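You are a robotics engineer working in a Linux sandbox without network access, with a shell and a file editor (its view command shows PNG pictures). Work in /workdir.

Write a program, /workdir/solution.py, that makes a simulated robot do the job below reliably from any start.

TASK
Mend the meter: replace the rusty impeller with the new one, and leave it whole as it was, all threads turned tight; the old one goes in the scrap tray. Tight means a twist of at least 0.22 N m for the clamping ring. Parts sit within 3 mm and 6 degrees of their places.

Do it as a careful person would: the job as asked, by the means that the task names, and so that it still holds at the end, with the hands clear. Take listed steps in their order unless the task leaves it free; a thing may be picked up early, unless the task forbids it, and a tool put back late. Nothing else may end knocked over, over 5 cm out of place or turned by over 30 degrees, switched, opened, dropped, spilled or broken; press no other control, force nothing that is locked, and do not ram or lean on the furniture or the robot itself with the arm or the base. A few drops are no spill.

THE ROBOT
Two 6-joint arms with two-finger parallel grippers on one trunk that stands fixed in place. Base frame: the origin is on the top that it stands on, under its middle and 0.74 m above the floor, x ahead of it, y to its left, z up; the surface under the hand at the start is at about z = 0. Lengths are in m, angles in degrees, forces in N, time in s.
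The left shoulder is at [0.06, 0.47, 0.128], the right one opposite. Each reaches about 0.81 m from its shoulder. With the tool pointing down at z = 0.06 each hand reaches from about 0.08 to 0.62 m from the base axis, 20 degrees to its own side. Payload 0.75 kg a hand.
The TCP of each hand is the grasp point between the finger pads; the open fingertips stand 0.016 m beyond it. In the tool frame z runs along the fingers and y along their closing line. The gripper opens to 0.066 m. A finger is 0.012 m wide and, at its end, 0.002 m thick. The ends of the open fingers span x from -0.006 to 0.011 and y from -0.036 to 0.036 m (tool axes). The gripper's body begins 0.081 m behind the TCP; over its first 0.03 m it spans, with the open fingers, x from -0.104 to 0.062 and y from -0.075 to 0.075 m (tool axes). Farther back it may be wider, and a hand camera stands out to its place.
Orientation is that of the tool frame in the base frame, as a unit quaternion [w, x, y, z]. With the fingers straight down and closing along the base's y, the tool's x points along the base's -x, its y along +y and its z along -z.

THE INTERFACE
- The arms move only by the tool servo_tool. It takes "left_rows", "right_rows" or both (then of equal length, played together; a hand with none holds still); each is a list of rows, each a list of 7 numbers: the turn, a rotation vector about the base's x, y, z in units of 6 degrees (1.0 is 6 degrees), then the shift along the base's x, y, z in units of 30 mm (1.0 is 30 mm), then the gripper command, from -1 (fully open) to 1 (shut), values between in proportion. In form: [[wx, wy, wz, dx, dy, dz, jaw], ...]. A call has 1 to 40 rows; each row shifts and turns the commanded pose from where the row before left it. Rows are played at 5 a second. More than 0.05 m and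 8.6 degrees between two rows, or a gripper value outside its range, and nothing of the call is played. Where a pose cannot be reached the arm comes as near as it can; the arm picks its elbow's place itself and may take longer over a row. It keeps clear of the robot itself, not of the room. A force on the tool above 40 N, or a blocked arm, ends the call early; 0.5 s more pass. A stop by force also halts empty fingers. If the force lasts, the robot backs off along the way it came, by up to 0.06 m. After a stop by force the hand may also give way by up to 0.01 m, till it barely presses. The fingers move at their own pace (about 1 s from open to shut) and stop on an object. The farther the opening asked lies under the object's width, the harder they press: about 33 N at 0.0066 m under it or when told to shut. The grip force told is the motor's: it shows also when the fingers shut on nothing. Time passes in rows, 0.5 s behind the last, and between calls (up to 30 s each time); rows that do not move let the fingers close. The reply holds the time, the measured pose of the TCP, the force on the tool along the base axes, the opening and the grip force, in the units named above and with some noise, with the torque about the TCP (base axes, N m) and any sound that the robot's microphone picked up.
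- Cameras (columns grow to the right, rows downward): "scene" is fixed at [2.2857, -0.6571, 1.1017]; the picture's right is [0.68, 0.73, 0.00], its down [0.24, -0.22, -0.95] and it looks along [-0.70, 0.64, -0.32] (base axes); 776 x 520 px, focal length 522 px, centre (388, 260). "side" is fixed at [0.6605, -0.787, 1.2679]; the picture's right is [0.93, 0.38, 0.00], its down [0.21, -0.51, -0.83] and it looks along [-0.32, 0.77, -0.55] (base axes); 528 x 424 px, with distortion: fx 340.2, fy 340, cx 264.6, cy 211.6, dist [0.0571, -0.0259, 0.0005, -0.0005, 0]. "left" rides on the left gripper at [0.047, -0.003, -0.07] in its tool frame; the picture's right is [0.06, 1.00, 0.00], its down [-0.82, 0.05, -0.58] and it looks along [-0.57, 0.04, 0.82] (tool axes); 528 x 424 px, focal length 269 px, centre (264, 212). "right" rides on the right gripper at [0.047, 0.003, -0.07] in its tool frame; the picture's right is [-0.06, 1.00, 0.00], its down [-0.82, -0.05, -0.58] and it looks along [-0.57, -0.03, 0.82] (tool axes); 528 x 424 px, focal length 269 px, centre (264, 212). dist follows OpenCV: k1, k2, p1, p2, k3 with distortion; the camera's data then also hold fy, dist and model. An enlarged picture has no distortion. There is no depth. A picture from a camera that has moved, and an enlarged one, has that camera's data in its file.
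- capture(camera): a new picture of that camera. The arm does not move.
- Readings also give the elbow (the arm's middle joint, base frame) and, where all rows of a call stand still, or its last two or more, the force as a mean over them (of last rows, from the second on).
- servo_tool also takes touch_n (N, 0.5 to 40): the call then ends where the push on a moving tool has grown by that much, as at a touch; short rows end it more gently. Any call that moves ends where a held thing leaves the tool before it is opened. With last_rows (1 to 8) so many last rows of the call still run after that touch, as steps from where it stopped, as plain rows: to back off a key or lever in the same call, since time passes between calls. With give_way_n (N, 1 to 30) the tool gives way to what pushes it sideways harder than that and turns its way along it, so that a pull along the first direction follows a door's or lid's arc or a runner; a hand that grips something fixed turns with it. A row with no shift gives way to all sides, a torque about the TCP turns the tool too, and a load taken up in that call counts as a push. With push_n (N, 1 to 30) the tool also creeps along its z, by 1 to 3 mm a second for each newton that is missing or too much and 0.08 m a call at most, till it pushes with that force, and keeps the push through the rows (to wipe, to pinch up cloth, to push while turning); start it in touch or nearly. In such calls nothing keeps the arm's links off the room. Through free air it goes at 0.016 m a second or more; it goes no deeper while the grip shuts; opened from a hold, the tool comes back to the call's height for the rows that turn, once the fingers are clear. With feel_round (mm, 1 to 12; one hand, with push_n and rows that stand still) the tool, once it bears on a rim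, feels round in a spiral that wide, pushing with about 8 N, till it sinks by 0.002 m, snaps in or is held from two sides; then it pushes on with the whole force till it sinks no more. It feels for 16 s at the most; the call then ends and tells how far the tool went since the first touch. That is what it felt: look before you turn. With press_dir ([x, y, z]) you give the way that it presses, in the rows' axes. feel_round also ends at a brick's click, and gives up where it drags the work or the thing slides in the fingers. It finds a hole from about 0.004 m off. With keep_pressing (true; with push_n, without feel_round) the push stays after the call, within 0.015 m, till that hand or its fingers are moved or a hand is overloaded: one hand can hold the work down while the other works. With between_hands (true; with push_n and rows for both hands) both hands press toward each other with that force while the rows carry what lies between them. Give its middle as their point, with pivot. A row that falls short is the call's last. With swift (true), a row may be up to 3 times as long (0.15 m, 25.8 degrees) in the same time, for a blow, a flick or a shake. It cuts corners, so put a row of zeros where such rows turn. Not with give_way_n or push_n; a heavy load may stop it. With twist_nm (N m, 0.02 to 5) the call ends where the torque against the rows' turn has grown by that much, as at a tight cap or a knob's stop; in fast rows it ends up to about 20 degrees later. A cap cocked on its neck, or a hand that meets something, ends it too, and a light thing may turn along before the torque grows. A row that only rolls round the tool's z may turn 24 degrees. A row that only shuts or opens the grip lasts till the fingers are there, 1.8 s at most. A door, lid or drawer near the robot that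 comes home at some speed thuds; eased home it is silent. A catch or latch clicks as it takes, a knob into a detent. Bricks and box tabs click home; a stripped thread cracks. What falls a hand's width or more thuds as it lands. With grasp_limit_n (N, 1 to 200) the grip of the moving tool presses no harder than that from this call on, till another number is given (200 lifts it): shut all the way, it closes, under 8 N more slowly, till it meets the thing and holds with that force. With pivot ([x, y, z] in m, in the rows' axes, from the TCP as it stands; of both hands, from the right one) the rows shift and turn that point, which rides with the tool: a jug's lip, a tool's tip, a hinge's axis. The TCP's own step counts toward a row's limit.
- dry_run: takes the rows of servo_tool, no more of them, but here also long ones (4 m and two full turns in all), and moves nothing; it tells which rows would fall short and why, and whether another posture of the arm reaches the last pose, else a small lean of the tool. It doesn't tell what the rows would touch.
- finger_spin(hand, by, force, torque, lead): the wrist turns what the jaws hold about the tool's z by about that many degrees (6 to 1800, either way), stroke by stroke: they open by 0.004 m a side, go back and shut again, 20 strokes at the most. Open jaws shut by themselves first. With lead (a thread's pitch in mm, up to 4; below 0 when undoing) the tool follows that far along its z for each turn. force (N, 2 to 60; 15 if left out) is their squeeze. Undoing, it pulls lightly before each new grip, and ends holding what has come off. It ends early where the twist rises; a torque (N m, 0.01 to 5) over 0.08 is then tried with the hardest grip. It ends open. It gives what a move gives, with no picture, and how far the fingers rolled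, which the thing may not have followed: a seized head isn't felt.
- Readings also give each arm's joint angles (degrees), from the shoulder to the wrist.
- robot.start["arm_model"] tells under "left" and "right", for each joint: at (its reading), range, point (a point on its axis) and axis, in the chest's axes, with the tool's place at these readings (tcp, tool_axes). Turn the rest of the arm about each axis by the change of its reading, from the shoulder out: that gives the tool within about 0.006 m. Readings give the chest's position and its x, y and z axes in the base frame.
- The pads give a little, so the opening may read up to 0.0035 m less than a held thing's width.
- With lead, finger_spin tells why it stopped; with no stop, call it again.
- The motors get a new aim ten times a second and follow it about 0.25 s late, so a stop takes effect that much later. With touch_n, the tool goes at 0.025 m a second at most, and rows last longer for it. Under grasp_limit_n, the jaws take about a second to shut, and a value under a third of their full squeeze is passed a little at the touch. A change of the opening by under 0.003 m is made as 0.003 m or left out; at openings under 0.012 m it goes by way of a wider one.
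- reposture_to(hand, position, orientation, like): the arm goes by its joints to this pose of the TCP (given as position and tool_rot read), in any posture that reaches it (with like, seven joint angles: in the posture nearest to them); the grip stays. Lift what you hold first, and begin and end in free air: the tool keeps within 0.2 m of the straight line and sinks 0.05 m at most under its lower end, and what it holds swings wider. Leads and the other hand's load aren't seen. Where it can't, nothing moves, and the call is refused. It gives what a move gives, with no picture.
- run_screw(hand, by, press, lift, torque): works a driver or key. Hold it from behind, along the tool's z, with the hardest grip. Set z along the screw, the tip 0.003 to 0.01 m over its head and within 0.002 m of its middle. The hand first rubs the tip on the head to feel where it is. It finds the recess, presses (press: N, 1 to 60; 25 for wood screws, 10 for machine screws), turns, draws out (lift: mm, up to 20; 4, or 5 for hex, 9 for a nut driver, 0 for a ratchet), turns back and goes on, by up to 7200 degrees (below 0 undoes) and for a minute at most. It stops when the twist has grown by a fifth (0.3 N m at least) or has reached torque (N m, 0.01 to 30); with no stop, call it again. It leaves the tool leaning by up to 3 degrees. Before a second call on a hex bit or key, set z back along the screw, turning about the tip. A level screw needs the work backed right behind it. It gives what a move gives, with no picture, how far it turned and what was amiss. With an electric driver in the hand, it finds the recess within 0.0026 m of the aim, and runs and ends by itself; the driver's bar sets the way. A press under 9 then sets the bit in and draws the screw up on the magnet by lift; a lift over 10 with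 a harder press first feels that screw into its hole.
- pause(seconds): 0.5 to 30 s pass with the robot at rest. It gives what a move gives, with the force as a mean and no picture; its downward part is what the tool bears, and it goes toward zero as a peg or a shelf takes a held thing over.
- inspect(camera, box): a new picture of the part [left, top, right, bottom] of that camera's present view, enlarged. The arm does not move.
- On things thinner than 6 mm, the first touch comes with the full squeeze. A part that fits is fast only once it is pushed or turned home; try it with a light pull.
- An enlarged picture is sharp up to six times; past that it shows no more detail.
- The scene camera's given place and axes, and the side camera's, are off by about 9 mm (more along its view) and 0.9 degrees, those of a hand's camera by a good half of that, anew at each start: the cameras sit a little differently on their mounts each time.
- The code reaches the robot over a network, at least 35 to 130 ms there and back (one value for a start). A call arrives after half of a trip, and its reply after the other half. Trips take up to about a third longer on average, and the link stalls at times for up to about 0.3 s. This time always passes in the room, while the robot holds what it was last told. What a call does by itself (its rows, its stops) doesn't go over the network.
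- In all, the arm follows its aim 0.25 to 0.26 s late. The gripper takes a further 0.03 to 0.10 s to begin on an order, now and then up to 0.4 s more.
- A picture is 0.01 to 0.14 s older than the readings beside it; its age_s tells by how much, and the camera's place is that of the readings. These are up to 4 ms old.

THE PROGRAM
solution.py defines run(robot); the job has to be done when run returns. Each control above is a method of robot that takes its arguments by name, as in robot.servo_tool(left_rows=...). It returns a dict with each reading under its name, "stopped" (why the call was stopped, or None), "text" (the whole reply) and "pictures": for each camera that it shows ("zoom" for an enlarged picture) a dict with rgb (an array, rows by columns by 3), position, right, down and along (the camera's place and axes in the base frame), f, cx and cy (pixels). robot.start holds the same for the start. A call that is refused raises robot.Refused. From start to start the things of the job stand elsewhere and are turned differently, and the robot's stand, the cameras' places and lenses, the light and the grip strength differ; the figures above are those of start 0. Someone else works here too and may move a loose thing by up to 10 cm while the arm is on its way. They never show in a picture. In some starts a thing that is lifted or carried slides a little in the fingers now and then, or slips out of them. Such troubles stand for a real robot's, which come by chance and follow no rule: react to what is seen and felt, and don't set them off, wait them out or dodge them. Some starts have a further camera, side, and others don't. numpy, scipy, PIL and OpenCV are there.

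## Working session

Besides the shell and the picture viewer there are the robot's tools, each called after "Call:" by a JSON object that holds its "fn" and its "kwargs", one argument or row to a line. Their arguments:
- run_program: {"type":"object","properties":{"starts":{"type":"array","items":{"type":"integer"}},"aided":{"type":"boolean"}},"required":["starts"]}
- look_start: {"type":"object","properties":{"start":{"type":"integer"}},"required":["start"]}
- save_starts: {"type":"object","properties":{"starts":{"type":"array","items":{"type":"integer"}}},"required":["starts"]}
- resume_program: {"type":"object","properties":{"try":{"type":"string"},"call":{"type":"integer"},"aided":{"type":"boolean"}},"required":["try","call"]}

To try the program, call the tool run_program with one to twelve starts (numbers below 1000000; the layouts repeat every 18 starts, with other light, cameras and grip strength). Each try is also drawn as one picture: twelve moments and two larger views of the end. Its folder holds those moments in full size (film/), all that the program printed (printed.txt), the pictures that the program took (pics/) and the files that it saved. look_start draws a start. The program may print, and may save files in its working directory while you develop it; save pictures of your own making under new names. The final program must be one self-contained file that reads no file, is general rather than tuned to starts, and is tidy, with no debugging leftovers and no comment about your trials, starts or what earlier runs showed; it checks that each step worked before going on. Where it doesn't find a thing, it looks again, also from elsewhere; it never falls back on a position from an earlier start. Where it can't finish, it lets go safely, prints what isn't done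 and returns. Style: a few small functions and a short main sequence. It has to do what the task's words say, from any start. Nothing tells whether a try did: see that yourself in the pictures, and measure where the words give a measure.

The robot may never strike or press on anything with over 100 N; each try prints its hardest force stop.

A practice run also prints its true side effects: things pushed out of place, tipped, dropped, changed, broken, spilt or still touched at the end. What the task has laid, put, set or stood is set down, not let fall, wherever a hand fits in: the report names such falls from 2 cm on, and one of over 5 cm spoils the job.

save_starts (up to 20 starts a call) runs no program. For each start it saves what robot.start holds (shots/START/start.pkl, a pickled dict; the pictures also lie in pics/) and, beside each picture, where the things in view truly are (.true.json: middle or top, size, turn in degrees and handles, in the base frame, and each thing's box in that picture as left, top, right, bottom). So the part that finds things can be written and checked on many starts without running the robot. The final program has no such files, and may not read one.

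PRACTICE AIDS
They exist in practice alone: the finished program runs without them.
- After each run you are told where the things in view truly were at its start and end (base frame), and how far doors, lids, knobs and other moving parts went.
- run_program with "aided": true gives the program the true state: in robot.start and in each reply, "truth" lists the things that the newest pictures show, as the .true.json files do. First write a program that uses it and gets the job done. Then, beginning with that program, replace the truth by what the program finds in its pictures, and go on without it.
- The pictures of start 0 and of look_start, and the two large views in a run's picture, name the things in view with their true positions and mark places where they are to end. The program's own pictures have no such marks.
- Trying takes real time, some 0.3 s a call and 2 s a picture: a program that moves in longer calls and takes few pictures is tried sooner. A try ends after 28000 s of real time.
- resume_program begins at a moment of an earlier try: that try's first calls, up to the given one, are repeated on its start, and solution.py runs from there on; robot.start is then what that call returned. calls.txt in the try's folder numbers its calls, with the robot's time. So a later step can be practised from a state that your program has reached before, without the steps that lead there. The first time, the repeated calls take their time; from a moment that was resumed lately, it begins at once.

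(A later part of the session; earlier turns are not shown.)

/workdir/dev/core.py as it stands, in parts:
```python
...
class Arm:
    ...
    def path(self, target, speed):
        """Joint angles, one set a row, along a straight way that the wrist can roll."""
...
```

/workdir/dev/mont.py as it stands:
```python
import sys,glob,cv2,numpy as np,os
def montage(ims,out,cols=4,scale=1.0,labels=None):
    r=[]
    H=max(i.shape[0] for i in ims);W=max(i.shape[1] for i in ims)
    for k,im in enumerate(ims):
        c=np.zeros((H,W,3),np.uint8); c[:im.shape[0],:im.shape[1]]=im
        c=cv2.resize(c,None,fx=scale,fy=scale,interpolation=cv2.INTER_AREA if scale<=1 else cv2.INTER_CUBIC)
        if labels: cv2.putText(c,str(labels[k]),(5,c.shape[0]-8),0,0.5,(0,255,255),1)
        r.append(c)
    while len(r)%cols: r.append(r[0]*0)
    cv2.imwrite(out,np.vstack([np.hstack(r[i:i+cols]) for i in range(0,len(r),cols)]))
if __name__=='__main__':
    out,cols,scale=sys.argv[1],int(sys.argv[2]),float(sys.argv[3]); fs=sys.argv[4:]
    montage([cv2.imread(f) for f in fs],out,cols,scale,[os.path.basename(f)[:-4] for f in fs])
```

```bash
cd /workdir && sed -n 830,1240p solution.py
```

```text
        """Creep down, or ease up, till the tool bears with a force."""
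        self.lead(np.linalg.solve(self.chain.forward(self.joints)[1], np.r_[-0.005 * UP, 0, 0, 0]))
        self.play([self.joints] * (rows + 1), push_n=force, press_dir=[0, 0, -1])

    def roll(self, angle, step=8 * DEG, **options):
        """Turn the wrist alone; above zero is anticlockwise from above."""
        count = int(np.ceil(abs(angle) / step))
        sense = np.sign(self.chain.forward(self.joints)[1][5, 5])
        self.play(np.linspace(self.joints, self.joints + sense * angle * np.eye(6)[5], count + 1), **options)

    def set_opening(self, opening):
        jaw = float(1 - 2 * min(opening / FULL_OPENING, 1))
        if jaw != self.jaw:
            self.jaw = jaw
            self.play([self.joints] * 3)

    @property
    def load(self):
        """The pose of the part in the hand."""
        return self.pose @ self.hold

    def holds(self, part):
        return self.jaw == 1 and abs(self.opening - part.width) < 4 * MM


# ------------------------------------------------------- what is where on the bench

CELL = 3 * MM
CELLS = grid((0.15, 0.0), 0.51, CELL)
HIGH = 0.32
TRUNK_RADIUS = 0.06
METER_SIZE = np.array([0.215, 0.096])
PIPES_SIZE = np.array([0.2, 0.04])
TRAY_SIZE = np.array([0.13, 0.11])
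GRIPPER_OUTLINE = np.array([[x, y, 0] for x in (-0.104, -0.05, 0, 0.065) for y in (-0.075, 0, 0.075)])
LEANING_OUTLINE = np.array([[x, y, 0] for x in np.arange(-0.135, 0.19, 0.035) for y in (-0.07, -0.035, 0, 0.035, 0.07)])


def chart(views, mask_of, z):
    """Each cell of the bench, raised to z: 1 where the views show a mask, -1 where not, 0 if unseen."""
    votes = weights = 0
    for view in views:
        weight = view.sample(view.clear.astype(np.float32), CELLS + z * UP) / norm(CELLS - view.pose.p) ** 4
        votes = votes + weight * (2 * view.sample(mask_of(view).astype(np.float32), CELLS + z * UP) - 1)
        weights = weights + weight
    return (votes / (weights + 0.5)).astype(np.float32)


def contrast(votes, inside, around):
    """How much more the votes say yes inside a shape than around it, from -1 to 1."""
    return cv2.filter2D(votes, -1, inside / inside.sum() - around / around.sum()) / 2


def in_box(points, pose, size):
    return (abs(pose.inverse().place(points)[..., :2]) < size / 2).all(axis=-1)


def find_box(votes, size, weight=1.0):
    """The pose of the box of a given size that the votes show best, or None."""
    patch, best = grid((0, 0), 45 * CELL, CELL), (0.35, None)
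    for yaw in np.arange(0, np.pi, 3 * DEG):
        inside, wider = (in_box(patch, upright([0, 0], yaw=yaw), size + margin) for margin in (0, 0.03))
        scores = weight * contrast(votes, inside, wider & ~inside)
        if scores.max() > best[0]:
            best = scores.max(), upright(CELLS.reshape(-1, 3)[scores.argmax()], yaw=yaw)
    return best[1]


def find_meter(views):
    blue = blur(chart(views, lambda view: coloured(view, "blue"), 0.08) > 0, 8)
    return find_box(-chart(views, lambda view: view.wood, 0.012), METER_SIZE, np.minimum(blue / 0.2, 1))


def find_tray(views):
    return find_box(chart(views, lambda view: coloured(view, "red"), 0.015), TRAY_SIZE)


def distance_from(mask):
    return cv2.distanceTransform((~mask).astype(np.uint8), cv2.DIST_L2, 5) * CELL


def box_distance(pose, size):
    return distance_from(in_box(CELLS, pose, size))


def at_cells(values, points):
    index = np.clip((points - CELLS[0, 0]) / CELL, 0, len(CELLS) - 1).round().astype(int)
    return values[index[..., 1], index[..., 0]]


class Shop:
    """The arms, the parts, and what is known of the bench."""

    def __init__(self, robot):
        self.bench = Bench()
        self.arms = [Arm(robot, name, self.bench) for name in ("left", "right")]
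        self.parts = make_parts()
        self.tray, self.tray_moved = None, False
        self.room = norm(CELLS) - TRUNK_RADIUS
        self.blocked = []
        self.working = None

    def seat(self, part):
        return self.bench.pose.raised(part.seat)

    def in_meter(self, part):
        return apart(part.pose.p, self.bench.pose.p) < 0.01

    def map_room(self, views):
        """Note how far each cell is from the bench's edges and from whatever else may be tall."""
        wood = np.any([chart([view], lambda each: cv2.erode(each.wood, disc(1)), 0.0) > 0.5 for view in views], axis=0)
        low = in_box(CELLS, self.bench.pose, METER_SIZE + 0.06) | in_box(CELLS, self.tray, TRAY_SIZE + 0.05)
        self.room = distance_from(cv2.morphologyEx((~wood & ~low).astype(np.uint8), cv2.MORPH_OPEN, disc(8)) > 0)

    def others(self, part):
        return [other for other in self.parts if other.name != part.name and other.pose]

    def clearance(self, part):
        """How far each cell is from everything but a given part."""
        clear = [self.room, box_distance(self.bench.pose, METER_SIZE), box_distance(self.tray, TRAY_SIZE)]
        return np.min(clear + [apart(CELLS, other.pose.p) - other.drums[0, 0] for other in self.others(part)], axis=0)

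    def sightings(self, views, part, count=3):
        """The likeliest places of a part: its colour, best with wood all round."""
        radius, z = (17 * MM, 14 * MM) if part.vaned else (part.drums[0, 0], part.drums[0, 2] + part.grip)
        away = norm(grid((0, 0), 18 * CELL, CELL))
        inside, around = away < radius, (away > radius + 10 * MM) & (away < radius + 25 * MM)
        meter, tray = in_box(CELLS, self.bench.pose, METER_SIZE + 0.01), in_box(CELLS, self.tray, TRAY_SIZE + 0.01)
        known = meter if part.colour == "slate" else in_box(CELLS, self.bench.pose, PIPES_SIZE)
        known = known | (norm(CELLS) < TRUNK_RADIUS) | (apart(CELLS, self.bench.pose.p) < 0.035)
        for other in self.others(part):
            known |= apart(CELLS, other.pose.p) < other.width / 2 + 0.01
        stuff = (1 - chart(views, lambda view: view.wood, z)) / 2 * ~known
        colour = (1 + chart(views, lambda view: coloured(view, part.colour), z)) / 2 * stuff
        filled = cv2.filter2D(colour, -1, inside / inside.sum())
        crowded = cv2.filter2D(2 * colour + stuff * ~(meter | tray) / 2, -1, around / around.sum())
        scores = np.minimum(filled, 0.45 + 0.1 * filled) - crowded
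        scores *= (scores > 0.1) * np.where(meter | tray, 0.3, 1) * (norm(CELLS) > TRUNK_RADIUS + radius)
        if part.pose:
            scores /= 1 + (apart(CELLS, part.pose.p) / 0.25) ** 4
        places = []
        while len(places) < count and scores.max() > 0:
            places.append(CELLS.reshape(-1, 3)[scores.argmax()])
            scores[apart(CELLS, places[-1]) < 0.04] = 0
        return places

    def likely_places(self, part, views):
        """Places in someone's reach where a part seems to be; when they run out, more are sought from elsewhere."""
        offered = []
        for seen in self.outlooks(views):
            for place in self.sightings(seen, part):
                if self.picker(part, place) and all(apart(place, old) > 0.015 for old in offered):
                    offered.append(place)
                    yield place
        raise Trouble(f"the {part.name} is nowhere to be seen")

    def free_spot(self, part, arms):
        """A place on bare bench, near the meter and in easy reach of the given arms."""
        meter = self.bench.pose
        others = [other.pose.p for other in self.others(part)] + self.blocked
        way = [at_cells(self.room, CELLS + share * (meter.p - CELLS)) for share in np.linspace(0, 0.8, 9)]
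        spare = [self.room - 0.11, np.min(way, axis=0) - 0.08, apart(CELLS, meter.p) - 0.12,
                 box_distance(meter, METER_SIZE) - 0.055, box_distance(self.tray, TRAY_SIZE) - 0.055]
        spare += [apart(CELLS, place) - 0.085 for place in others]
        reach = np.array([apart(CELLS, arm.chain.shoulder) for arm in arms])
        spare = np.min([*spare, *(3 * (0.53 - reach)), *(reach - 0.23)], axis=0)
        effort = 0.05 * apart(CELLS, meter.p) + 0.2 * np.maximum(reach.max(axis=0) - 0.46, 0)
        best = (np.minimum(spare, 0.03) - effort).argmax()
        if spare.flat[best] < -0.02:
            raise Trouble(f"there is no free place for the {part.name}")
        return upright(CELLS.reshape(-1, 3)[best], part.grip, part.pose.yaw)

    def turning_place(self, part, arm):
        """A pose of the hand on open bench where it can lean far to both sides of its arm."""
        def merit(hand):
            way = at_cells(self.room, np.linspace(part.pose.p, hand.p, 9)[2:]).min()
            spare = np.minimum(at_cells(clear, hand.place(LEANING_OUTLINE)), 0.03)
            return spare.min() + spare.mean() + min(way, 0.08) - 0.04 * apart(hand.p, part.pose.p)

        clear = np.minimum(self.clearance(part), norm(CELLS) - 2 * TRUNK_RADIUS)
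        bearings = np.clip(arm.chain.bearing(part.pose.p) + np.arange(-90, 91, 3) * DEG, -150 * DEG, 150 * DEG)
        hands = [pointing_down(arm.chain.shoulder + reach * heading(bearing), 0, bearing + side * 90 * DEG)
                 for reach in np.arange(0.3, 0.49, 0.02) for bearing in bearings for side in (-1, 1)]
        return max(hands, key=merit)

    def grip_for(self, arm, part, *places):
        """A pose of the hand on a part: the fingers off its neighbours, the gripper off tall things at all places."""
        def cost(grip):
            hands = [place @ grip for place in places]
            rolls = abs(np.array([arm.wrist(hand) for hand in hands]))
            room = at_cells(self.room, np.array([hand.place(GRIPPER_OUTLINE) for hand in hands]))
            crowding = np.maximum(0.01 - at_cells(clear, hands[0].place(fingers)), 0).sum() * (not self.in_meter(part))
            return np.maximum(0.03 - room, 0).sum() + 3 * crowding + (0.01 * rolls + (rolls > WRIST_RANGE)).sum()

        def fits(hand):
            inward = hand.p * [1, 1, 0] / norm(hand.p[:2])
            return norm(hand.p[:2]) > 0.2 or arm.fits_at(Pose(hand.p - 0.01 * (inward + UP), hand.R))

        clear = self.clearance(part)
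        fingers = [[0, side * (part.opening / 2 + out), 0] for side in (-1, 1) for out in (5 * MM, 20 * MM)]
        for grip in sorted((pointing_down((0, 0), 0, yaw) for yaw in np.arange(0, 360, 15) * DEG), key=cost):
            if all(fits(place @ grip) for place in places):
                return grip
        raise Trouble("the hand does not fit in beside the robot's trunk")

    def arm_for(self, *poses, margin=0.012):
        """The arm that reaches all the poses best, or None."""
        arm = min(self.arms, key=lambda arm: max(arm.chain.overreach(pose.p) for pose in poses))
        return arm if max(arm.chain.overreach(pose.p) for pose in poses) < -margin else None

    def picker(self, part, place):
        """The arm that can pick a part up at a place, if only at full stretch, or None."""
        return self.arm_for(upright(place, part.grip), margin=0)

    def roomy(self, point):
        """The nearest place where a hand can roll freely."""
        if at_cells(self.room, point) > 0.115:
            return point
        return CELLS.reshape(-1, 3)[np.where(self.room > 0.125, apart(CELLS, point), 9).argmin()]

    def travel(self, arm, target, height):
        """Take a hand to a pose by way of a height that clears the things on the bench."""
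        def far(one, other):
            return apart(one.p, other.p) > 0.015 or abs(arm.wrist(one) - arm.wrist(other)) > 10 * DEG

        if far(arm.pose, target):
            arm.rise(height)
            start, z = arm.pose, max(height, arm.pose.p[2])
            places = self.roomy(start.p), self.roomy(target.p), target.p
            for place, yaw in zip(places, (start.yaw, target.yaw, target.yaw)):
                if far(arm.pose, pointing_down(place, z, yaw)):
                    arm.glide(pointing_down(place, z, yaw))
        arm.glide(target, 0.12)

    def make_way(self, working=None):
        """Park every arm but the working one high up on its own side."""
        self.working = working
        for arm in self.arms:
            place = (0.3, 0.45 * arm.side)
            if arm is not working and apart(arm.pose.p, place) > 0.03:
                self.travel(arm, pointing_down(place, HIGH, arm.chain.bearing(place)), HIGH)

    def sweep(self, arm, place, z, take=Arm.picture):
        """Six pictures all round from one place."""
        way = 1 if arm.wrist(arm.pose) < 0 else -1
        self.travel(arm, pointing_down(place, z, arm.chain.bearing(place) - way * WRIST_RANGE), z)
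        if arm.part is None:
            arm.set_opening(FULL_OPENING)
        views = [take(arm)]
        for _ in range(5):
            arm.roll(way * 60 * DEG)
            views.append(take(arm))
        return views

    def outlooks(self, views):
        """The given views of the bench, and then ever more of them from other places."""
        yield views
        for x, y in (0.34, 0.16), (0.34, -0.16), (0.16, 0.26), (0.16, -0.26):
            arm = self.arms[y < 0]
            self.make_way(arm)
            views = views + self.sweep(arm, (x, y), HIGH)
            yield views


def calibrate(shop):
    """Look round with both hands and fit their cameras; return the views and their factors."""
    for arm in shop.arms:
        arm.rise(HIGH)
        arm.glide(pointing_down((0.22, 0.22 * arm.side), HIGH, arm.pose.yaw))
    sweeps = [shop.sweep(arm, arm.pose.p, HIGH) for arm in shop.arms]
    factors = []
    for arm, views in zip(shop.arms, sweeps):
        arm.wood, arm.mount = wood_tint(views), calibrate_mount(views, arm.mount)
        for view in views:
            arm.develop(view)
            factors += shop.bench.link(view, 0.1) + [near(view, np.repeat([6 * MM, 6 * DEG], 3))]
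    adjust(sweeps[0] + sweeps[1], factors)
    for arm, views in zip(shop.arms, sweeps):
        arm.learn(views)
    return sweeps[0] + sweeps[1], factors


def measure_meter(shop, views, factors):
    """Fix the meter's pose, and the scale of the map, on the bolts of its base plate."""
    bench = shop.bench
    arm = shop.arm_for(bench.pose.raised(0.13))
    if arm is None:
        raise Trouble("the meter is out of reach")
    shop.make_way(arm)
    close, bolts = [], []
    for z, across in (0.22, 90), (0.22, -90), (0.17, 90), (0.17, -90), (0.2, 0), (0.2, 180):
        pose = pointing_down(bench.pose.p, z, bench.pose.yaw + across * DEG)
        roll = np.clip(arm.wrist(pose), -WRIST_RANGE, WRIST_RANGE)
        shop.travel(arm, pointing_down(pose.p, z, arm.chain.bearing(pose.p) + roll), z)
        close.append(arm.picture())
        links = bench.link(close[-1], 0.04) + [near(close[-1], np.repeat([6 * MM, 3 * DEG], 3))]
        adjust(close[-1:], links)
        arm.learn(close[-1:])
        factors, bolts = factors + links, bolts + bench.bolt_factors(close[-1], 14 * MM)
        if len(bolts) >= 6:
            break
    else:
        raise Trouble("the bolts of the meter's base plate do not show")
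    adjust(views + close + [bench], factors + bolts + [near(bench, [0.05, 0.05, 1e-5, 1e-5, 1e-5, 0.3])])
    for arm in shop.arms:
        arm.learn([])


def survey(shop):
    """Find the meter, the scrap tray and the new impeller."""
    views, factors = calibrate(shop)
    for seen in shop.outlooks(views):
        meter, shop.tray = find_meter(seen), find_tray(seen)
        if meter and shop.tray:
            break
    else:
        raise Trouble("the meter or the scrap tray is nowhere to be seen")
    shop.bench.pose = meter
    shop.map_room(seen)
    measure_meter(shop, views, factors)
    for part in shop.parts[:-1]:
        part.pose = shop.seat(part)
    new = shop.parts[-1]
    new.pose = upright(next(shop.likely_places(new, seen)), new.grip)
    for view in shop.arms[0].views + shop.arms[1].views:
        view.drop_images()


# -------------------------------------------------------- picking and placing

TRAVEL_HEIGHT = 0.15
HEADROOM = 0.028
TRAY_FLOOR = 4 * MM
LIGHT_PUSH = 3


def take_hold(shop, arm, part, grip, height=TRAVEL_HEIGHT):
    """Close the hand on a part, looking on the way down; `grip` is the hand's pose on it."""
    arm.set_opening(part.opening)
    heights = [0.035, 0] if shop.in_meter(part) else [0.06, 0.03, 0]
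    shop.travel(arm, (part.pose @ grip).raised(heights[0]), height)
    for height in heights[1:]:
        view = arm.look()
        if not shop.in_meter(part):
            sight(view, part)
        elif part.name == "register" and part.dial is None:
            part.dial = read_dial(view, part.pose)
        arm.descend((part.pose @ grip).raised(height))
    if norm(arm.pose.p - part.pose.p) > 5 * MM:
        raise Mishap(f"the fingers do not get down round the {part.name}")
    arm.set_opening(0)
    if not arm.holds(part):
        raise Mishap(f"the fingers missed the {part.name}")
    hold = arm.pose.inverse() @ part.pose
    arm.part, arm.hold = part, Pose(hold.p * [1, 0, 1], hold.R)


def sight(view, part):
    """Correct the pose of a part that stands free."""
    before, pose = part.pose, fit_part(view, part, part.pose, (14, 14, 0))
    if pose is None:
        raise Mishap(f"the {part.name} is not where it was")
    part.pose = pose
    if abs(wrap(pose.yaw - before.yaw)) > 20 * DEG:
        raise Mishap(f"the {part.name} has been turned")


def check_hold(arm):
    """Look where the hand is and how the part now sits in it; return the view."""
    view, part = arm.look(), arm.part
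    if not arm.holds(part):
        raise Mishap(f"the {part.name} slipped out")
    tool = view.pose @ arm.mount.inverse()
    square = pointing_down(arm.hold.p * [1, 0, 1], arm.hold.p[2], 0)
    pose = fit_part(view, part.held(), tool @ square, (14, 1.5, 16), (0, 16))
    if pose:
        spin = (square.inverse() @ arm.hold).yaw if part.dial is None else 0
        arm.hold = tool.inverse() @ pose @ upright((0, 0), yaw=spin)
    return view


def shows_under(arm, view, goal, mask):
    """Whether the mask covers the place where the held part is to stand, as far as it shows."""
    part, held = arm.part, arm.load.inverse()
    radius = max(part.drums[0, 0], 0.02) + 0.01
    points = np.vstack([circle(share * radius, goal.p[2] - part.grip) for share in (0.3, 0.65, 1)]) + goal.p * [1, 1, 0]
    seen = part.shows(held.place(points), held.place(view.pose.p)) & (view.sample(view.clear, points[None])[0] > 0)
    return seen.sum() < 10 or view.sample(mask.astype(np.float32), points[None])[0][seen].mean() > 0.7


def lower(shop, arm, goal):
    """Carry the held part to a pose and bear on it lightly there."""
    part = arm.part
    carry = part.entry + HEADROOM
    into_meter = apart(goal.p, shop.bench.pose.p) < 0.01
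    into_tray = in_box(goal.p, shop.tray, TRAY_SIZE)
    shop.travel(arm, (goal @ arm.hold.inverse()).raised(carry - goal.p[2]), carry)
    view = check_hold(arm)
    if into_tray and not shows_under(arm, view, goal, coloured(view, "red")):
        shop.tray_moved = True
        raise Mishap("the scrap tray is not where it was")
    if not into_meter and not into_tray and not shows_under(arm, view, goal, view.wood):
        shop.blocked.append(goal.p)
        raise Mishap(f"the place for the {part.name} is taken")
    if into_meter:
        arm.descend((goal @ arm.hold.inverse()).raised(part.entry + 6 * MM - goal.p[2]))
    else:
        arm.glide((goal @ arm.hold.inverse()).raised(0.035), 0.1)
    check_hold(arm)
    arm.descend(goal @ arm.hold.inverse(), 8 * MM if into_meter else 15 * MM)
    arm.push(LIGHT_PUSH)
```

```bash
cd /workdir && sed -n 1240,1640p solution.py
```

```text
    arm.push(LIGHT_PUSH)
    if into_meter:
        settle(arm, goal)
    if not arm.holds(part) or arm.load.p[2] - goal.p[2] > 8 * MM:
        raise Mishap(f"the {part.name} does not go down")
    part.pose = arm.load


def settle(arm, goal):
    """Where the held part has landed on a rim, look and slide it off into its seat."""
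    def seated():
        return max(arm.load.p[2] - goal.p[2], apart(arm.load.p, goal.p)) < (5 if arm.part.vaned else 2.5) * MM

    for aside in [0, *circle(1.3 * MM, 0, 4)]:
        if arm.part.name == "ring" or not seated():
            check_hold(arm)
        if seated():
            return
        aim = Pose(goal.p + aside, goal.R) @ arm.hold.inverse()
        arm.glide(aim.raised(arm.load.p[2] - goal.p[2]), 0.01)
        if arm.load.p[2] - goal.p[2] > 6 * MM:
            arm.descend(aim, 8 * MM)
        arm.push(LIGHT_PUSH)
    raise Mishap(f"the {arm.part.name} does not go into its seat")


def let_go(arm, height=0.035):
    arm.set_opening(arm.part.opening)
    arm.part = None
    arm.rise(arm.pose.p[2] + height)


def confirm(shop, arm, part, goal):
    """See that a part which has been let go stands upright, and in the meter just at its seat."""
    pose = fit_part(arm.look(), part, upright(part.pose.p, goal.p[2], part.pose.yaw), (8, 8, 0), (8, 8))
    if pose is None or pose.tilt > 6 * DEG:
        raise Mishap(f"the {part.name} does not stand upright")
    part.pose = upright(pose.p, goal.p[2], pose.yaw)
    if shop.in_meter(part) and apart(pose.p, goal.p) > 3 * MM:
        raise Mishap(f"the {part.name} is not in its seat")


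# ----------------------------------------------------- the ring and the hood

THREAD_DEPTH = 3 * MM
AIMED_TWIST = 0.42
LEAST_TWIST = 0.3


def regrip(shop, arm, ring, wrist):
    """Grip the ring anew, with the wrist rolled to a given angle."""
    if arm.part:
        let_go(arm)
    yaw = arm.chain.bearing(ring.pose.p) + wrist - ring.pose.yaw
    take_hold(shop, arm, ring, pointing_down((0, 0), 0, yaw), max(arm.pose.p[2], 0.11))


def count_turns(shop, ring, angle):
    """Note that the ring has been turned on its thread; above zero is anticlockwise."""
    ring.turns -= angle / (2 * np.pi)
    ring.pose = shop.seat(ring).raised(THREAD_DEPTH * np.clip(1 - ring.turns / THREAD_TURNS, 0, 1))


def comes_away(arm):
    """Whether what the hand holds follows a light pull."""
    start = arm.pose
    arm.glide(start.raised(0.016), 0.03)
    return arm.pose.p[2] - start.p[2] > 8 * MM


def unscrew(shop, arm, ring):
    """Turn the ring till it comes away."""
    shop.travel(arm, pointing_down(ring.pose.p, 0.13, arm.chain.bearing(ring.pose.p) - WRIST_RANGE), TRAVEL_HEIGHT)
    for _ in range(8):
        regrip(shop, arm, ring, -WRIST_RANGE)
        start = arm.wrist(arm.pose)
        arm.roll(2 * WRIST_RANGE, twist_nm=1.0 if ring.turns > THREAD_TURNS - 0.2 else 0.25)
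        count_turns(shop, ring, arm.wrist(arm.pose) - start)
        if ring.turns < 0.1 and comes_away(arm):
            ring.turns = 0
            return
    raise Trouble("the ring does not come off")


def turn_on(arm, loose):
    """One clockwise stroke, in small steps wherever the twist rises; whether the ring came tight."""
    for _ in range(6):
        arm.roll(-WRIST_RANGE - arm.wrist(arm.pose), 5 * DEG, twist_nm=0.15)
        if not arm.stopped:
            loose.append(arm.twist)
            break
        twists = [0]
        while len(twists) < 19 and max(twists) < AIMED_TWIST and arm.wrist(arm.pose) > -WRIST_RANGE - 15 * DEG:
            arm.roll(-1.5 * DEG)
            twists.append(arm.twist - np.median(loose))
        if max(twists) >= LEAST_TWIST:
            return True
        if arm.wrist(arm.pose) < -WRIST_RANGE + 10 * DEG:
            break
    return False


def screw_on(shop, arm, ring):
    """Run the held ring down its thread till it is tight."""
    loose = [0.15]
    for stroke in range(7):
        start = arm.wrist(arm.pose)
        tight = turn_on(arm, loose)
        count_turns(shop, ring, arm.wrist(arm.pose) - start)
        if not arm.holds(ring):
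            raise Mishap("the ring slipped out")
        if tight and ring.turns > THREAD_TURNS - 0.75:
            return
        let_go(arm)
        if tight:
            raise Mishap("the ring jams on its thread")
        if stroke == 0:
            confirm(shop, arm, ring, ring.pose)
        regrip(shop, arm, ring, WRIST_RANGE)
    let_go(arm)
    raise Mishap("the ring does not catch its thread")


def snap_on(arm):
    """Press the held hood down ever harder till it snaps home, and ease off."""
    for force in range(15, 34, 6):
        if not any("snap" in sound for sound in arm.sounds):
            arm.push(force, 8)
    arm.push(1, 8)
    if not any("snap" in sound for sound in arm.sounds):
        raise Mishap("the hood does not snap home")


# ------------------------------------------------- parts that are lost or fallen

PINCH = Pose(np.array([3, 0, 8]) * MM, np.eye(3))
PIPE_TOPS = [[-0.065, 0, 0.045], [0.065, 0, 0.045]]
LEAN_BACK, LEAN_OVER = 38 * DEG, -52 * DEG


def places_to_search(shop, arm, part):
    """Where a lost part may lie: back in the meter, on top of it or of its pipes, or about the bench."""
    tops = [[0, 0, part.seat - part.grip], [0, 0, part.entry - part.grip]]
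    tops += PIPE_TOPS if part.name in ("ring", "register") else []
    if shop.in_meter(part) or apart(arm.pose.p, shop.bench.pose.p) < 0.1:
        yield from shop.bench.pose.place(tops)
    yield from shop.likely_places(part, shop.sweep(arm, shop.roomy(arm.pose.p), 0.2))


def search(shop, arm, part):
    """Look from all sides at one place after another till a part shows; the arm there, and the part as it lies."""
    fallen, last = part.fallen(), None
    for place in places_to_search(shop, arm, part):
        if last is None or apart(place, last) > (0.07 if place[2] else 0.02):
            arm, last = shop.picker(part, place), place
            shop.make_way(arm)
            views = shop.sweep(arm, shop.roomy(place), TRAVEL_HEIGHT, Arm.look)
        around = circle(0.04, 0.02)[None] + place
        clear = [view for view in views if view.sample(view.clear, around).mean() > 0.8]
        fallen.pose = fit_fallen(clear[::1 + len(clear) // 5], fallen, place) if clear else None
        if fallen.pose:
            return arm, fallen


def pinching(waist, yaw, lean):
    """The pose of a leaning hand with its fingertips at a fallen part's waist, clear of the bench."""
    return pointing_down(waist, max(waist[2], 10 * MM), yaw) @ leaning(lean) @ PINCH.inverse()


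def pinch(arm, fallen, yaw, lean, aside=0.0):
    """Close the fingertips on a fallen part's waist, coming from above or from one side."""
    hand = pinching(fallen.pose.p, yaw, lean)
    arm.descend(Pose(hand.p + aside * heading(yaw), hand.R))
    if arm.pose.p[2] > hand.p[2] + 12 * MM:
        raise Mishap(f"the fingers do not get down round the fallen {fallen.name}")
    arm.glide(hand, 0.03)
    arm.set_opening(0)
    if not arm.holds(fallen):
        raise Mishap(f"the fingers missed the fallen {fallen.name}")


def set_down(shop, arm, fallen, spot, tilt, lean):
    """Lean the hand, lower the pinched part till it bears on the bench at a tilt, and let it go."""
    hand = pinching(fallen.resting(spot.p, tilt, spot.yaw).p, spot.yaw, lean)
    shop.travel(arm, hand.raised(0.025), TRAVEL_HEIGHT)
    arm.descend(hand)
    arm.push(LIGHT_PUSH)
    arm.set_opening(fallen.opening)
    return (arm.pose @ PINCH).p * [1, 1, 0]


def lift_fallen(shop, arm, fallen):
    """Pick up a fallen part from straight above, with the closing line across its axis."""
    axis, bearing = fallen.pose.R[:, 2], arm.chain.bearing(fallen.pose.p)
    yaw = bearing + np.clip(wrap(np.arctan2(axis[1], axis[0]) - bearing), -168 * DEG, 168 * DEG)
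    if abs(axis[2]) > np.cos(6 * DEG):
        yaw = shop.grip_for(arm, fallen, upright(fallen.pose.p, fallen.pose.p[2])).yaw
    aside = 0.025 * abs(axis[2]) * (fallen.opening - fallen.width < 6 * MM)
    arm.set_opening(fallen.opening)
    shop.travel(arm, pinching(fallen.pose.p + aside * heading(yaw), yaw, 0).raised(0.05), TRAVEL_HEIGHT)
    arm.look()
    pinch(arm, fallen, yaw, 0, aside)
    arm.rise(TRAVEL_HEIGHT)


def stand_up(shop, arm, fallen):
    """Carry a fallen part to open bench and tip it upright, a quarter turn a grip; where it then stands."""
    spot, tilt, lean = shop.turning_place(fallen, arm), fallen.pose.tilt, 0
    lift_fallen(shop, arm, fallen)
    while True:
        least = tilt - lean + LEAN_OVER
        rest = 0 if least < 35 * DEG else fallen.lying if least < fallen.lying + 10 * DEG else np.pi
        place = set_down(shop, arm, fallen, spot, max(rest, least), max(rest - tilt + lean, LEAN_OVER))
        if rest == 0:
            arm.rise(TRAVEL_HEIGHT)
            return place
        tilt, lean, guess = rest, LEAN_BACK, fallen.resting(place, rest, spot.yaw)
        arm.glide(arm.pose.raised(0.012), 0.04)
        arm.glide(pinching(guess.p, spot.yaw, lean).raised(0.014))
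        fallen.pose = fit_part(arm.look(), fallen, guess, (10, 10, 10), (8, 8)) or guess
        pinch(arm, fallen, spot.yaw, lean)
        arm.glide(arm.pose.raised(0.025), 0.04)


def find_again(shop, arm, part):
    """Find a part that is not where it should be, and stand it up if it has fallen over."""
    arm, fallen = search(shop, arm, part)
    top = fallen.pose.place((part.grip - fallen.grip) * UP)
    in_meter = apart(top, shop.bench.pose.p) < 0.01
    if fallen.pose.tilt > (16 if in_meter else 7) * DEG:
        top, in_meter = stand_up(shop, arm, fallen) + part.grip * UP, False
    part.pose = upright(top, top[2] if in_meter or top[2] > part.grip + 6 * MM else part.grip, part.pose.yaw)
    part.turns *= in_meter


def find_tray_again(shop, arm):
    for views in shop.outlooks(shop.sweep(arm, shop.roomy(arm.pose.p), 0.2)):
        tray = find_tray(views)
        if tray:
            shop.tray, shop.tray_moved = tray, False
            return
    raise Trouble("the scrap tray is nowhere to be seen")


# -------------------------------------------------------------------- the job

def pick(shop, arm, part, goal):
    shop.make_way(arm)
    if part.name == "ring" and shop.in_meter(part):
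        unscrew(shop, arm, part)
    else:
        take_hold(shop, arm, part, shop.grip_for(arm, part, part.pose, goal))
    arm.rise(part.entry + HEADROOM)
    if arm.pose.p[2] < part.entry + 5 * MM:
        raise Mishap(f"the {part.name} sticks")


def put(shop, arm, part, goal):
    """Set the held part down at a goal, and make it fast if that is its seat."""
    into_meter = apart(goal.p, shop.bench.pose.p) < 0.01
    arm.sounds.clear()
    if part.name == "ring":
        wrist = WRIST_RANGE if into_meter else 0
        hand = pointing_down(goal.p, 0, arm.chain.bearing(goal.p) + wrist)
        lower(shop, arm, upright(goal.p, goal.p[2] + THREAD_DEPTH * into_meter, (hand @ arm.hold).yaw))
    else:
        lower(shop, arm, goal)
    if into_meter and part.name == "ring":
        screw_on(shop, arm, part)
    if into_meter and part.name == "hood":
        snap_on(arm)
    let_go(arm, 0.045)
    confirm(shop, arm, part, goal)


def recover(shop, part):
    """After a mishap, get clear with the part still in hand, or find it again."""
    arm = shop.working
    if arm.part and (part.turns or not arm.holds(part)):
        arm.part = None
    if arm.part is None:
        arm.set_opening(max(part.opening, arm.opening))
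    arm.rise(TRAVEL_HEIGHT)
    if shop.tray_moved:
        find_tray_again(shop, arm)
    if arm.part is None:
        find_again(shop, arm, part)


def move(shop, part, goal):
    """Take a part to its goal, or else to where the other arm can reach it; whether it got there."""
    high = [upright(pose.p, part.entry + HEADROOM) for pose in (part.pose, goal)]
    arm = next((arm for arm in shop.arms if arm.part), None) or shop.arm_for(*high) or shop.picker(part, part.pose.p)
    if arm is None:
        raise Trouble(f"the {part.name} is out of reach")
    direct = arm.chain.overreach(high[1].p) < 0
    goal = goal if direct else shop.free_spot(part, shop.arms)
    if arm.part is None:
        pick(shop, arm, part, goal)
    put(shop, arm, part, goal)
    return direct


def bring(shop, part, choose_goal):
    """Move a part to its goal, trying again after each mishap."""
    upset = False
    for _ in range(8):
        try:
            if upset:
                recover(shop, part)
            upset = False
            if move(shop, part, choose_goal()):
                return
        except Mishap as mishap:
            print("Trying again:", mishap)
            upset = True
    raise Trouble(f"the {part.name} could not be moved")


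def lay_aside(shop, part):
    def spot():
        meter = shop.bench.pose.raised(0.13)
        return shop.free_spot(part, [shop.arm_for(meter, upright(part.pose.p, 0.13)) or shop.arm_for(meter)])

    bring(shop, part, spot)


def scrap(shop, part):
    bring(shop, part, lambda: upright(shop.tray.p, TRAY_FLOOR + part.grip, part.pose.yaw))


def refit(shop, part):
    bring(shop, part, lambda: upright(shop.bench.pose.p, part.seat, part.pose.yaw) if part.vaned else shop.seat(part))


def withdraw(shop):
    """Set down whatever is still held, and take the hands clear."""
    for _ in range(4):
        try:
            for arm in filter(lambda arm: arm.part, shop.arms):
                if arm.holds(arm.part) and not arm.part.turns:
                    lower(shop, arm, shop.free_spot(arm.part, [arm]))
                let_go(arm)
            return shop.make_way()
        except Trouble as trouble:
            print("The hands are not yet clear:", trouble)


def plan(shop):
    """The steps of the job in their order, each an action and a part."""
    *cover, rusty, new = shop.parts
    steps = [(lay_aside, part) for part in cover] + [(scrap, rusty)]
    return steps + [(refit, part) for part in [new] + cover[::-1]]


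def run(robot):
    shop = Shop(robot)
    steps = plan(shop)
    try:
        survey(shop)
        while steps:
            action, part = steps[0]
            action(shop, part)
            steps.pop(0)
        print("The meter is mended.")
    except Trouble as trouble:
        undone = [f"{action.__name__.replace('_', ' ')} the {part.name}" for action, part in steps]
        print(f"Stopped: {trouble}. Still to do: {', '.join(undone)}.")
    withdraw(shop)
```

```bash
cd /workdir && for s in 502 514 519; do ls runs/062_start$s/pics/*.png | wc -l; done; python3 dev/mont.py /tmp/all502.png 14 0.25 $(ls runs/062_start502/pics/*.png | grep -v scene | grep -v side | sort | sed -n 30,113p)
```

```text
99
71
99
```

View /tmp/all502.png

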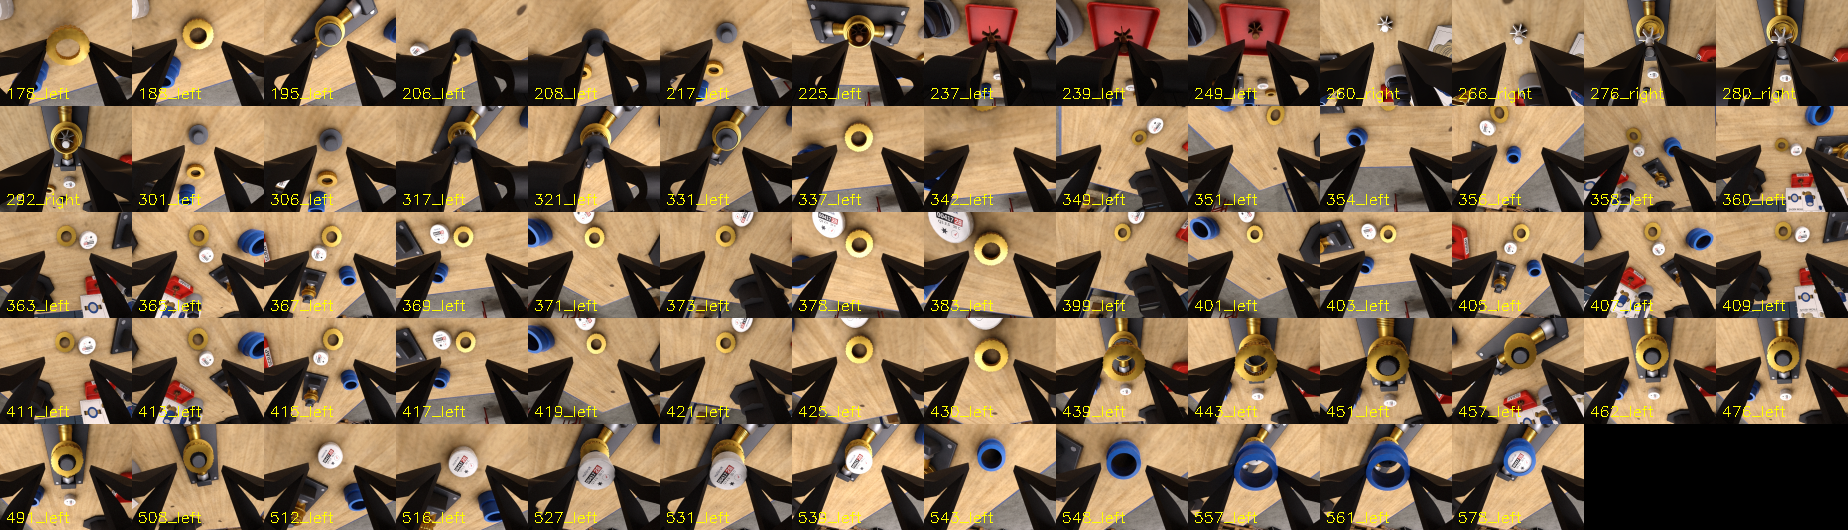

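```bash
cd /workdir && cat > /tmp/pick.py <<'E'
import sys,glob,cv2,numpy as np,os
sys.path.insert(0,'dev')
from mont import montage
ims=[];labs=[]
for d in sys.argv[2:]:
    fs=[f for f in sorted(glob.glob(d+'/pics/*.png')) if 'scene' not in f and 'side' not in f]
    red=[]
    for f in fs:
        im=cv2.imread(f).astype(float)[40:200,150:380]
        red.append(((im[...,2]>1.9*im[...,1])&(im[...,2]>70)).mean())
    red=np.array(red); ks=np.flatnonzero(red>0.35)
    k=ks[ks>20].max()
    for j in (k,k+5):
        ims.append(cv2.imread(fs[j])[10:270,120:410]); labs.append(d.split('start')[-1]+' '+os.path.basename(fs[j])[:-4])
montage(ims,sys.argv[1],6,1.0,labs)
E
python3 /tmp/pick.py /tmp/imp062.png runs/062_start5*
```

```text
(no output)
```

View /tmp/imp062.png

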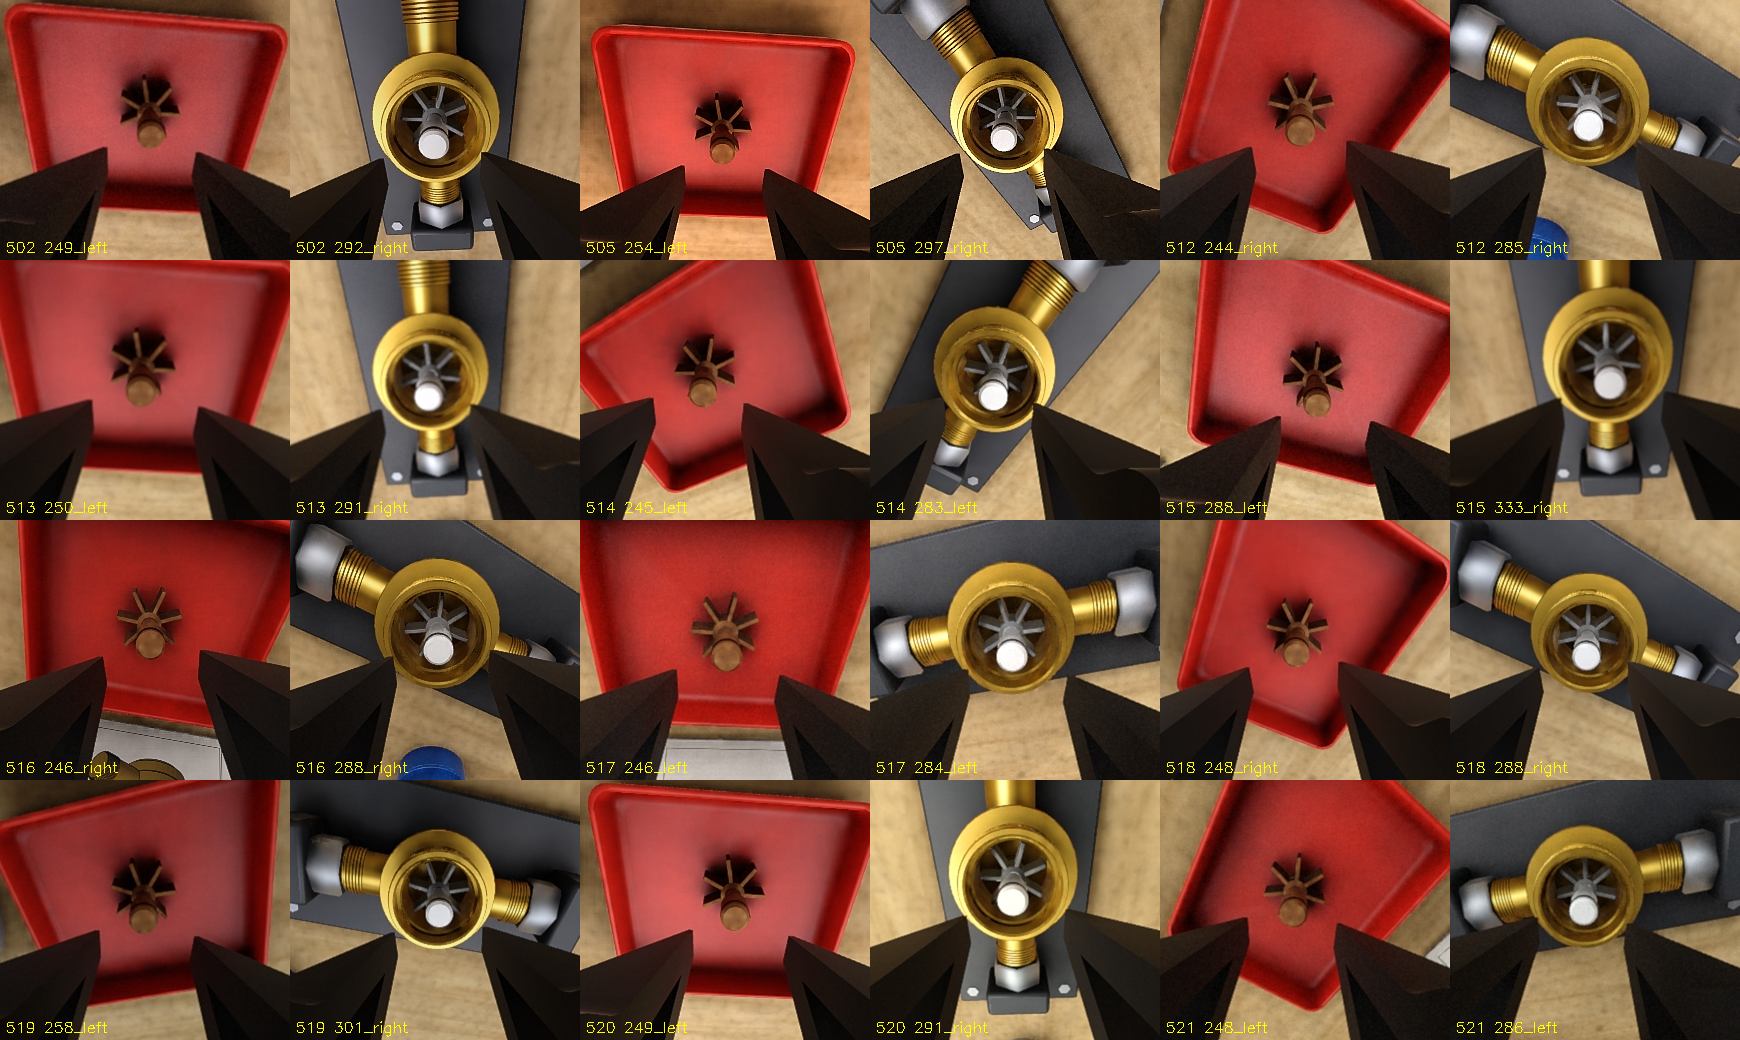

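```bash
cd /workdir && grep -n "twist" runs/062_start514/calls.txt | tail -8 | cut -c1-400; sed -n 420,432p runs/062_start514/calls.txt | cut -c1-300; cat dev/wrapper.py
```

```text
420 651.5 s servo_tool
421 652.5 s servo_tool
422 653.5 s servo_tool
423 654.4 s servo_tool
424 655.4 s servo_tool
425 656.4 s servo_tool
426 657.3 s servo_tool
427 658.9 s servo_tool
428 661.0 s servo_tool
429 663.2 s servo_tool
430 665.4 s servo_tool
431 667.4 s servo_tool
432 668.5 s servo_tool
import sys; sys.path.insert(0,'/workdir/dev')
from harness import *
run=runner()
```

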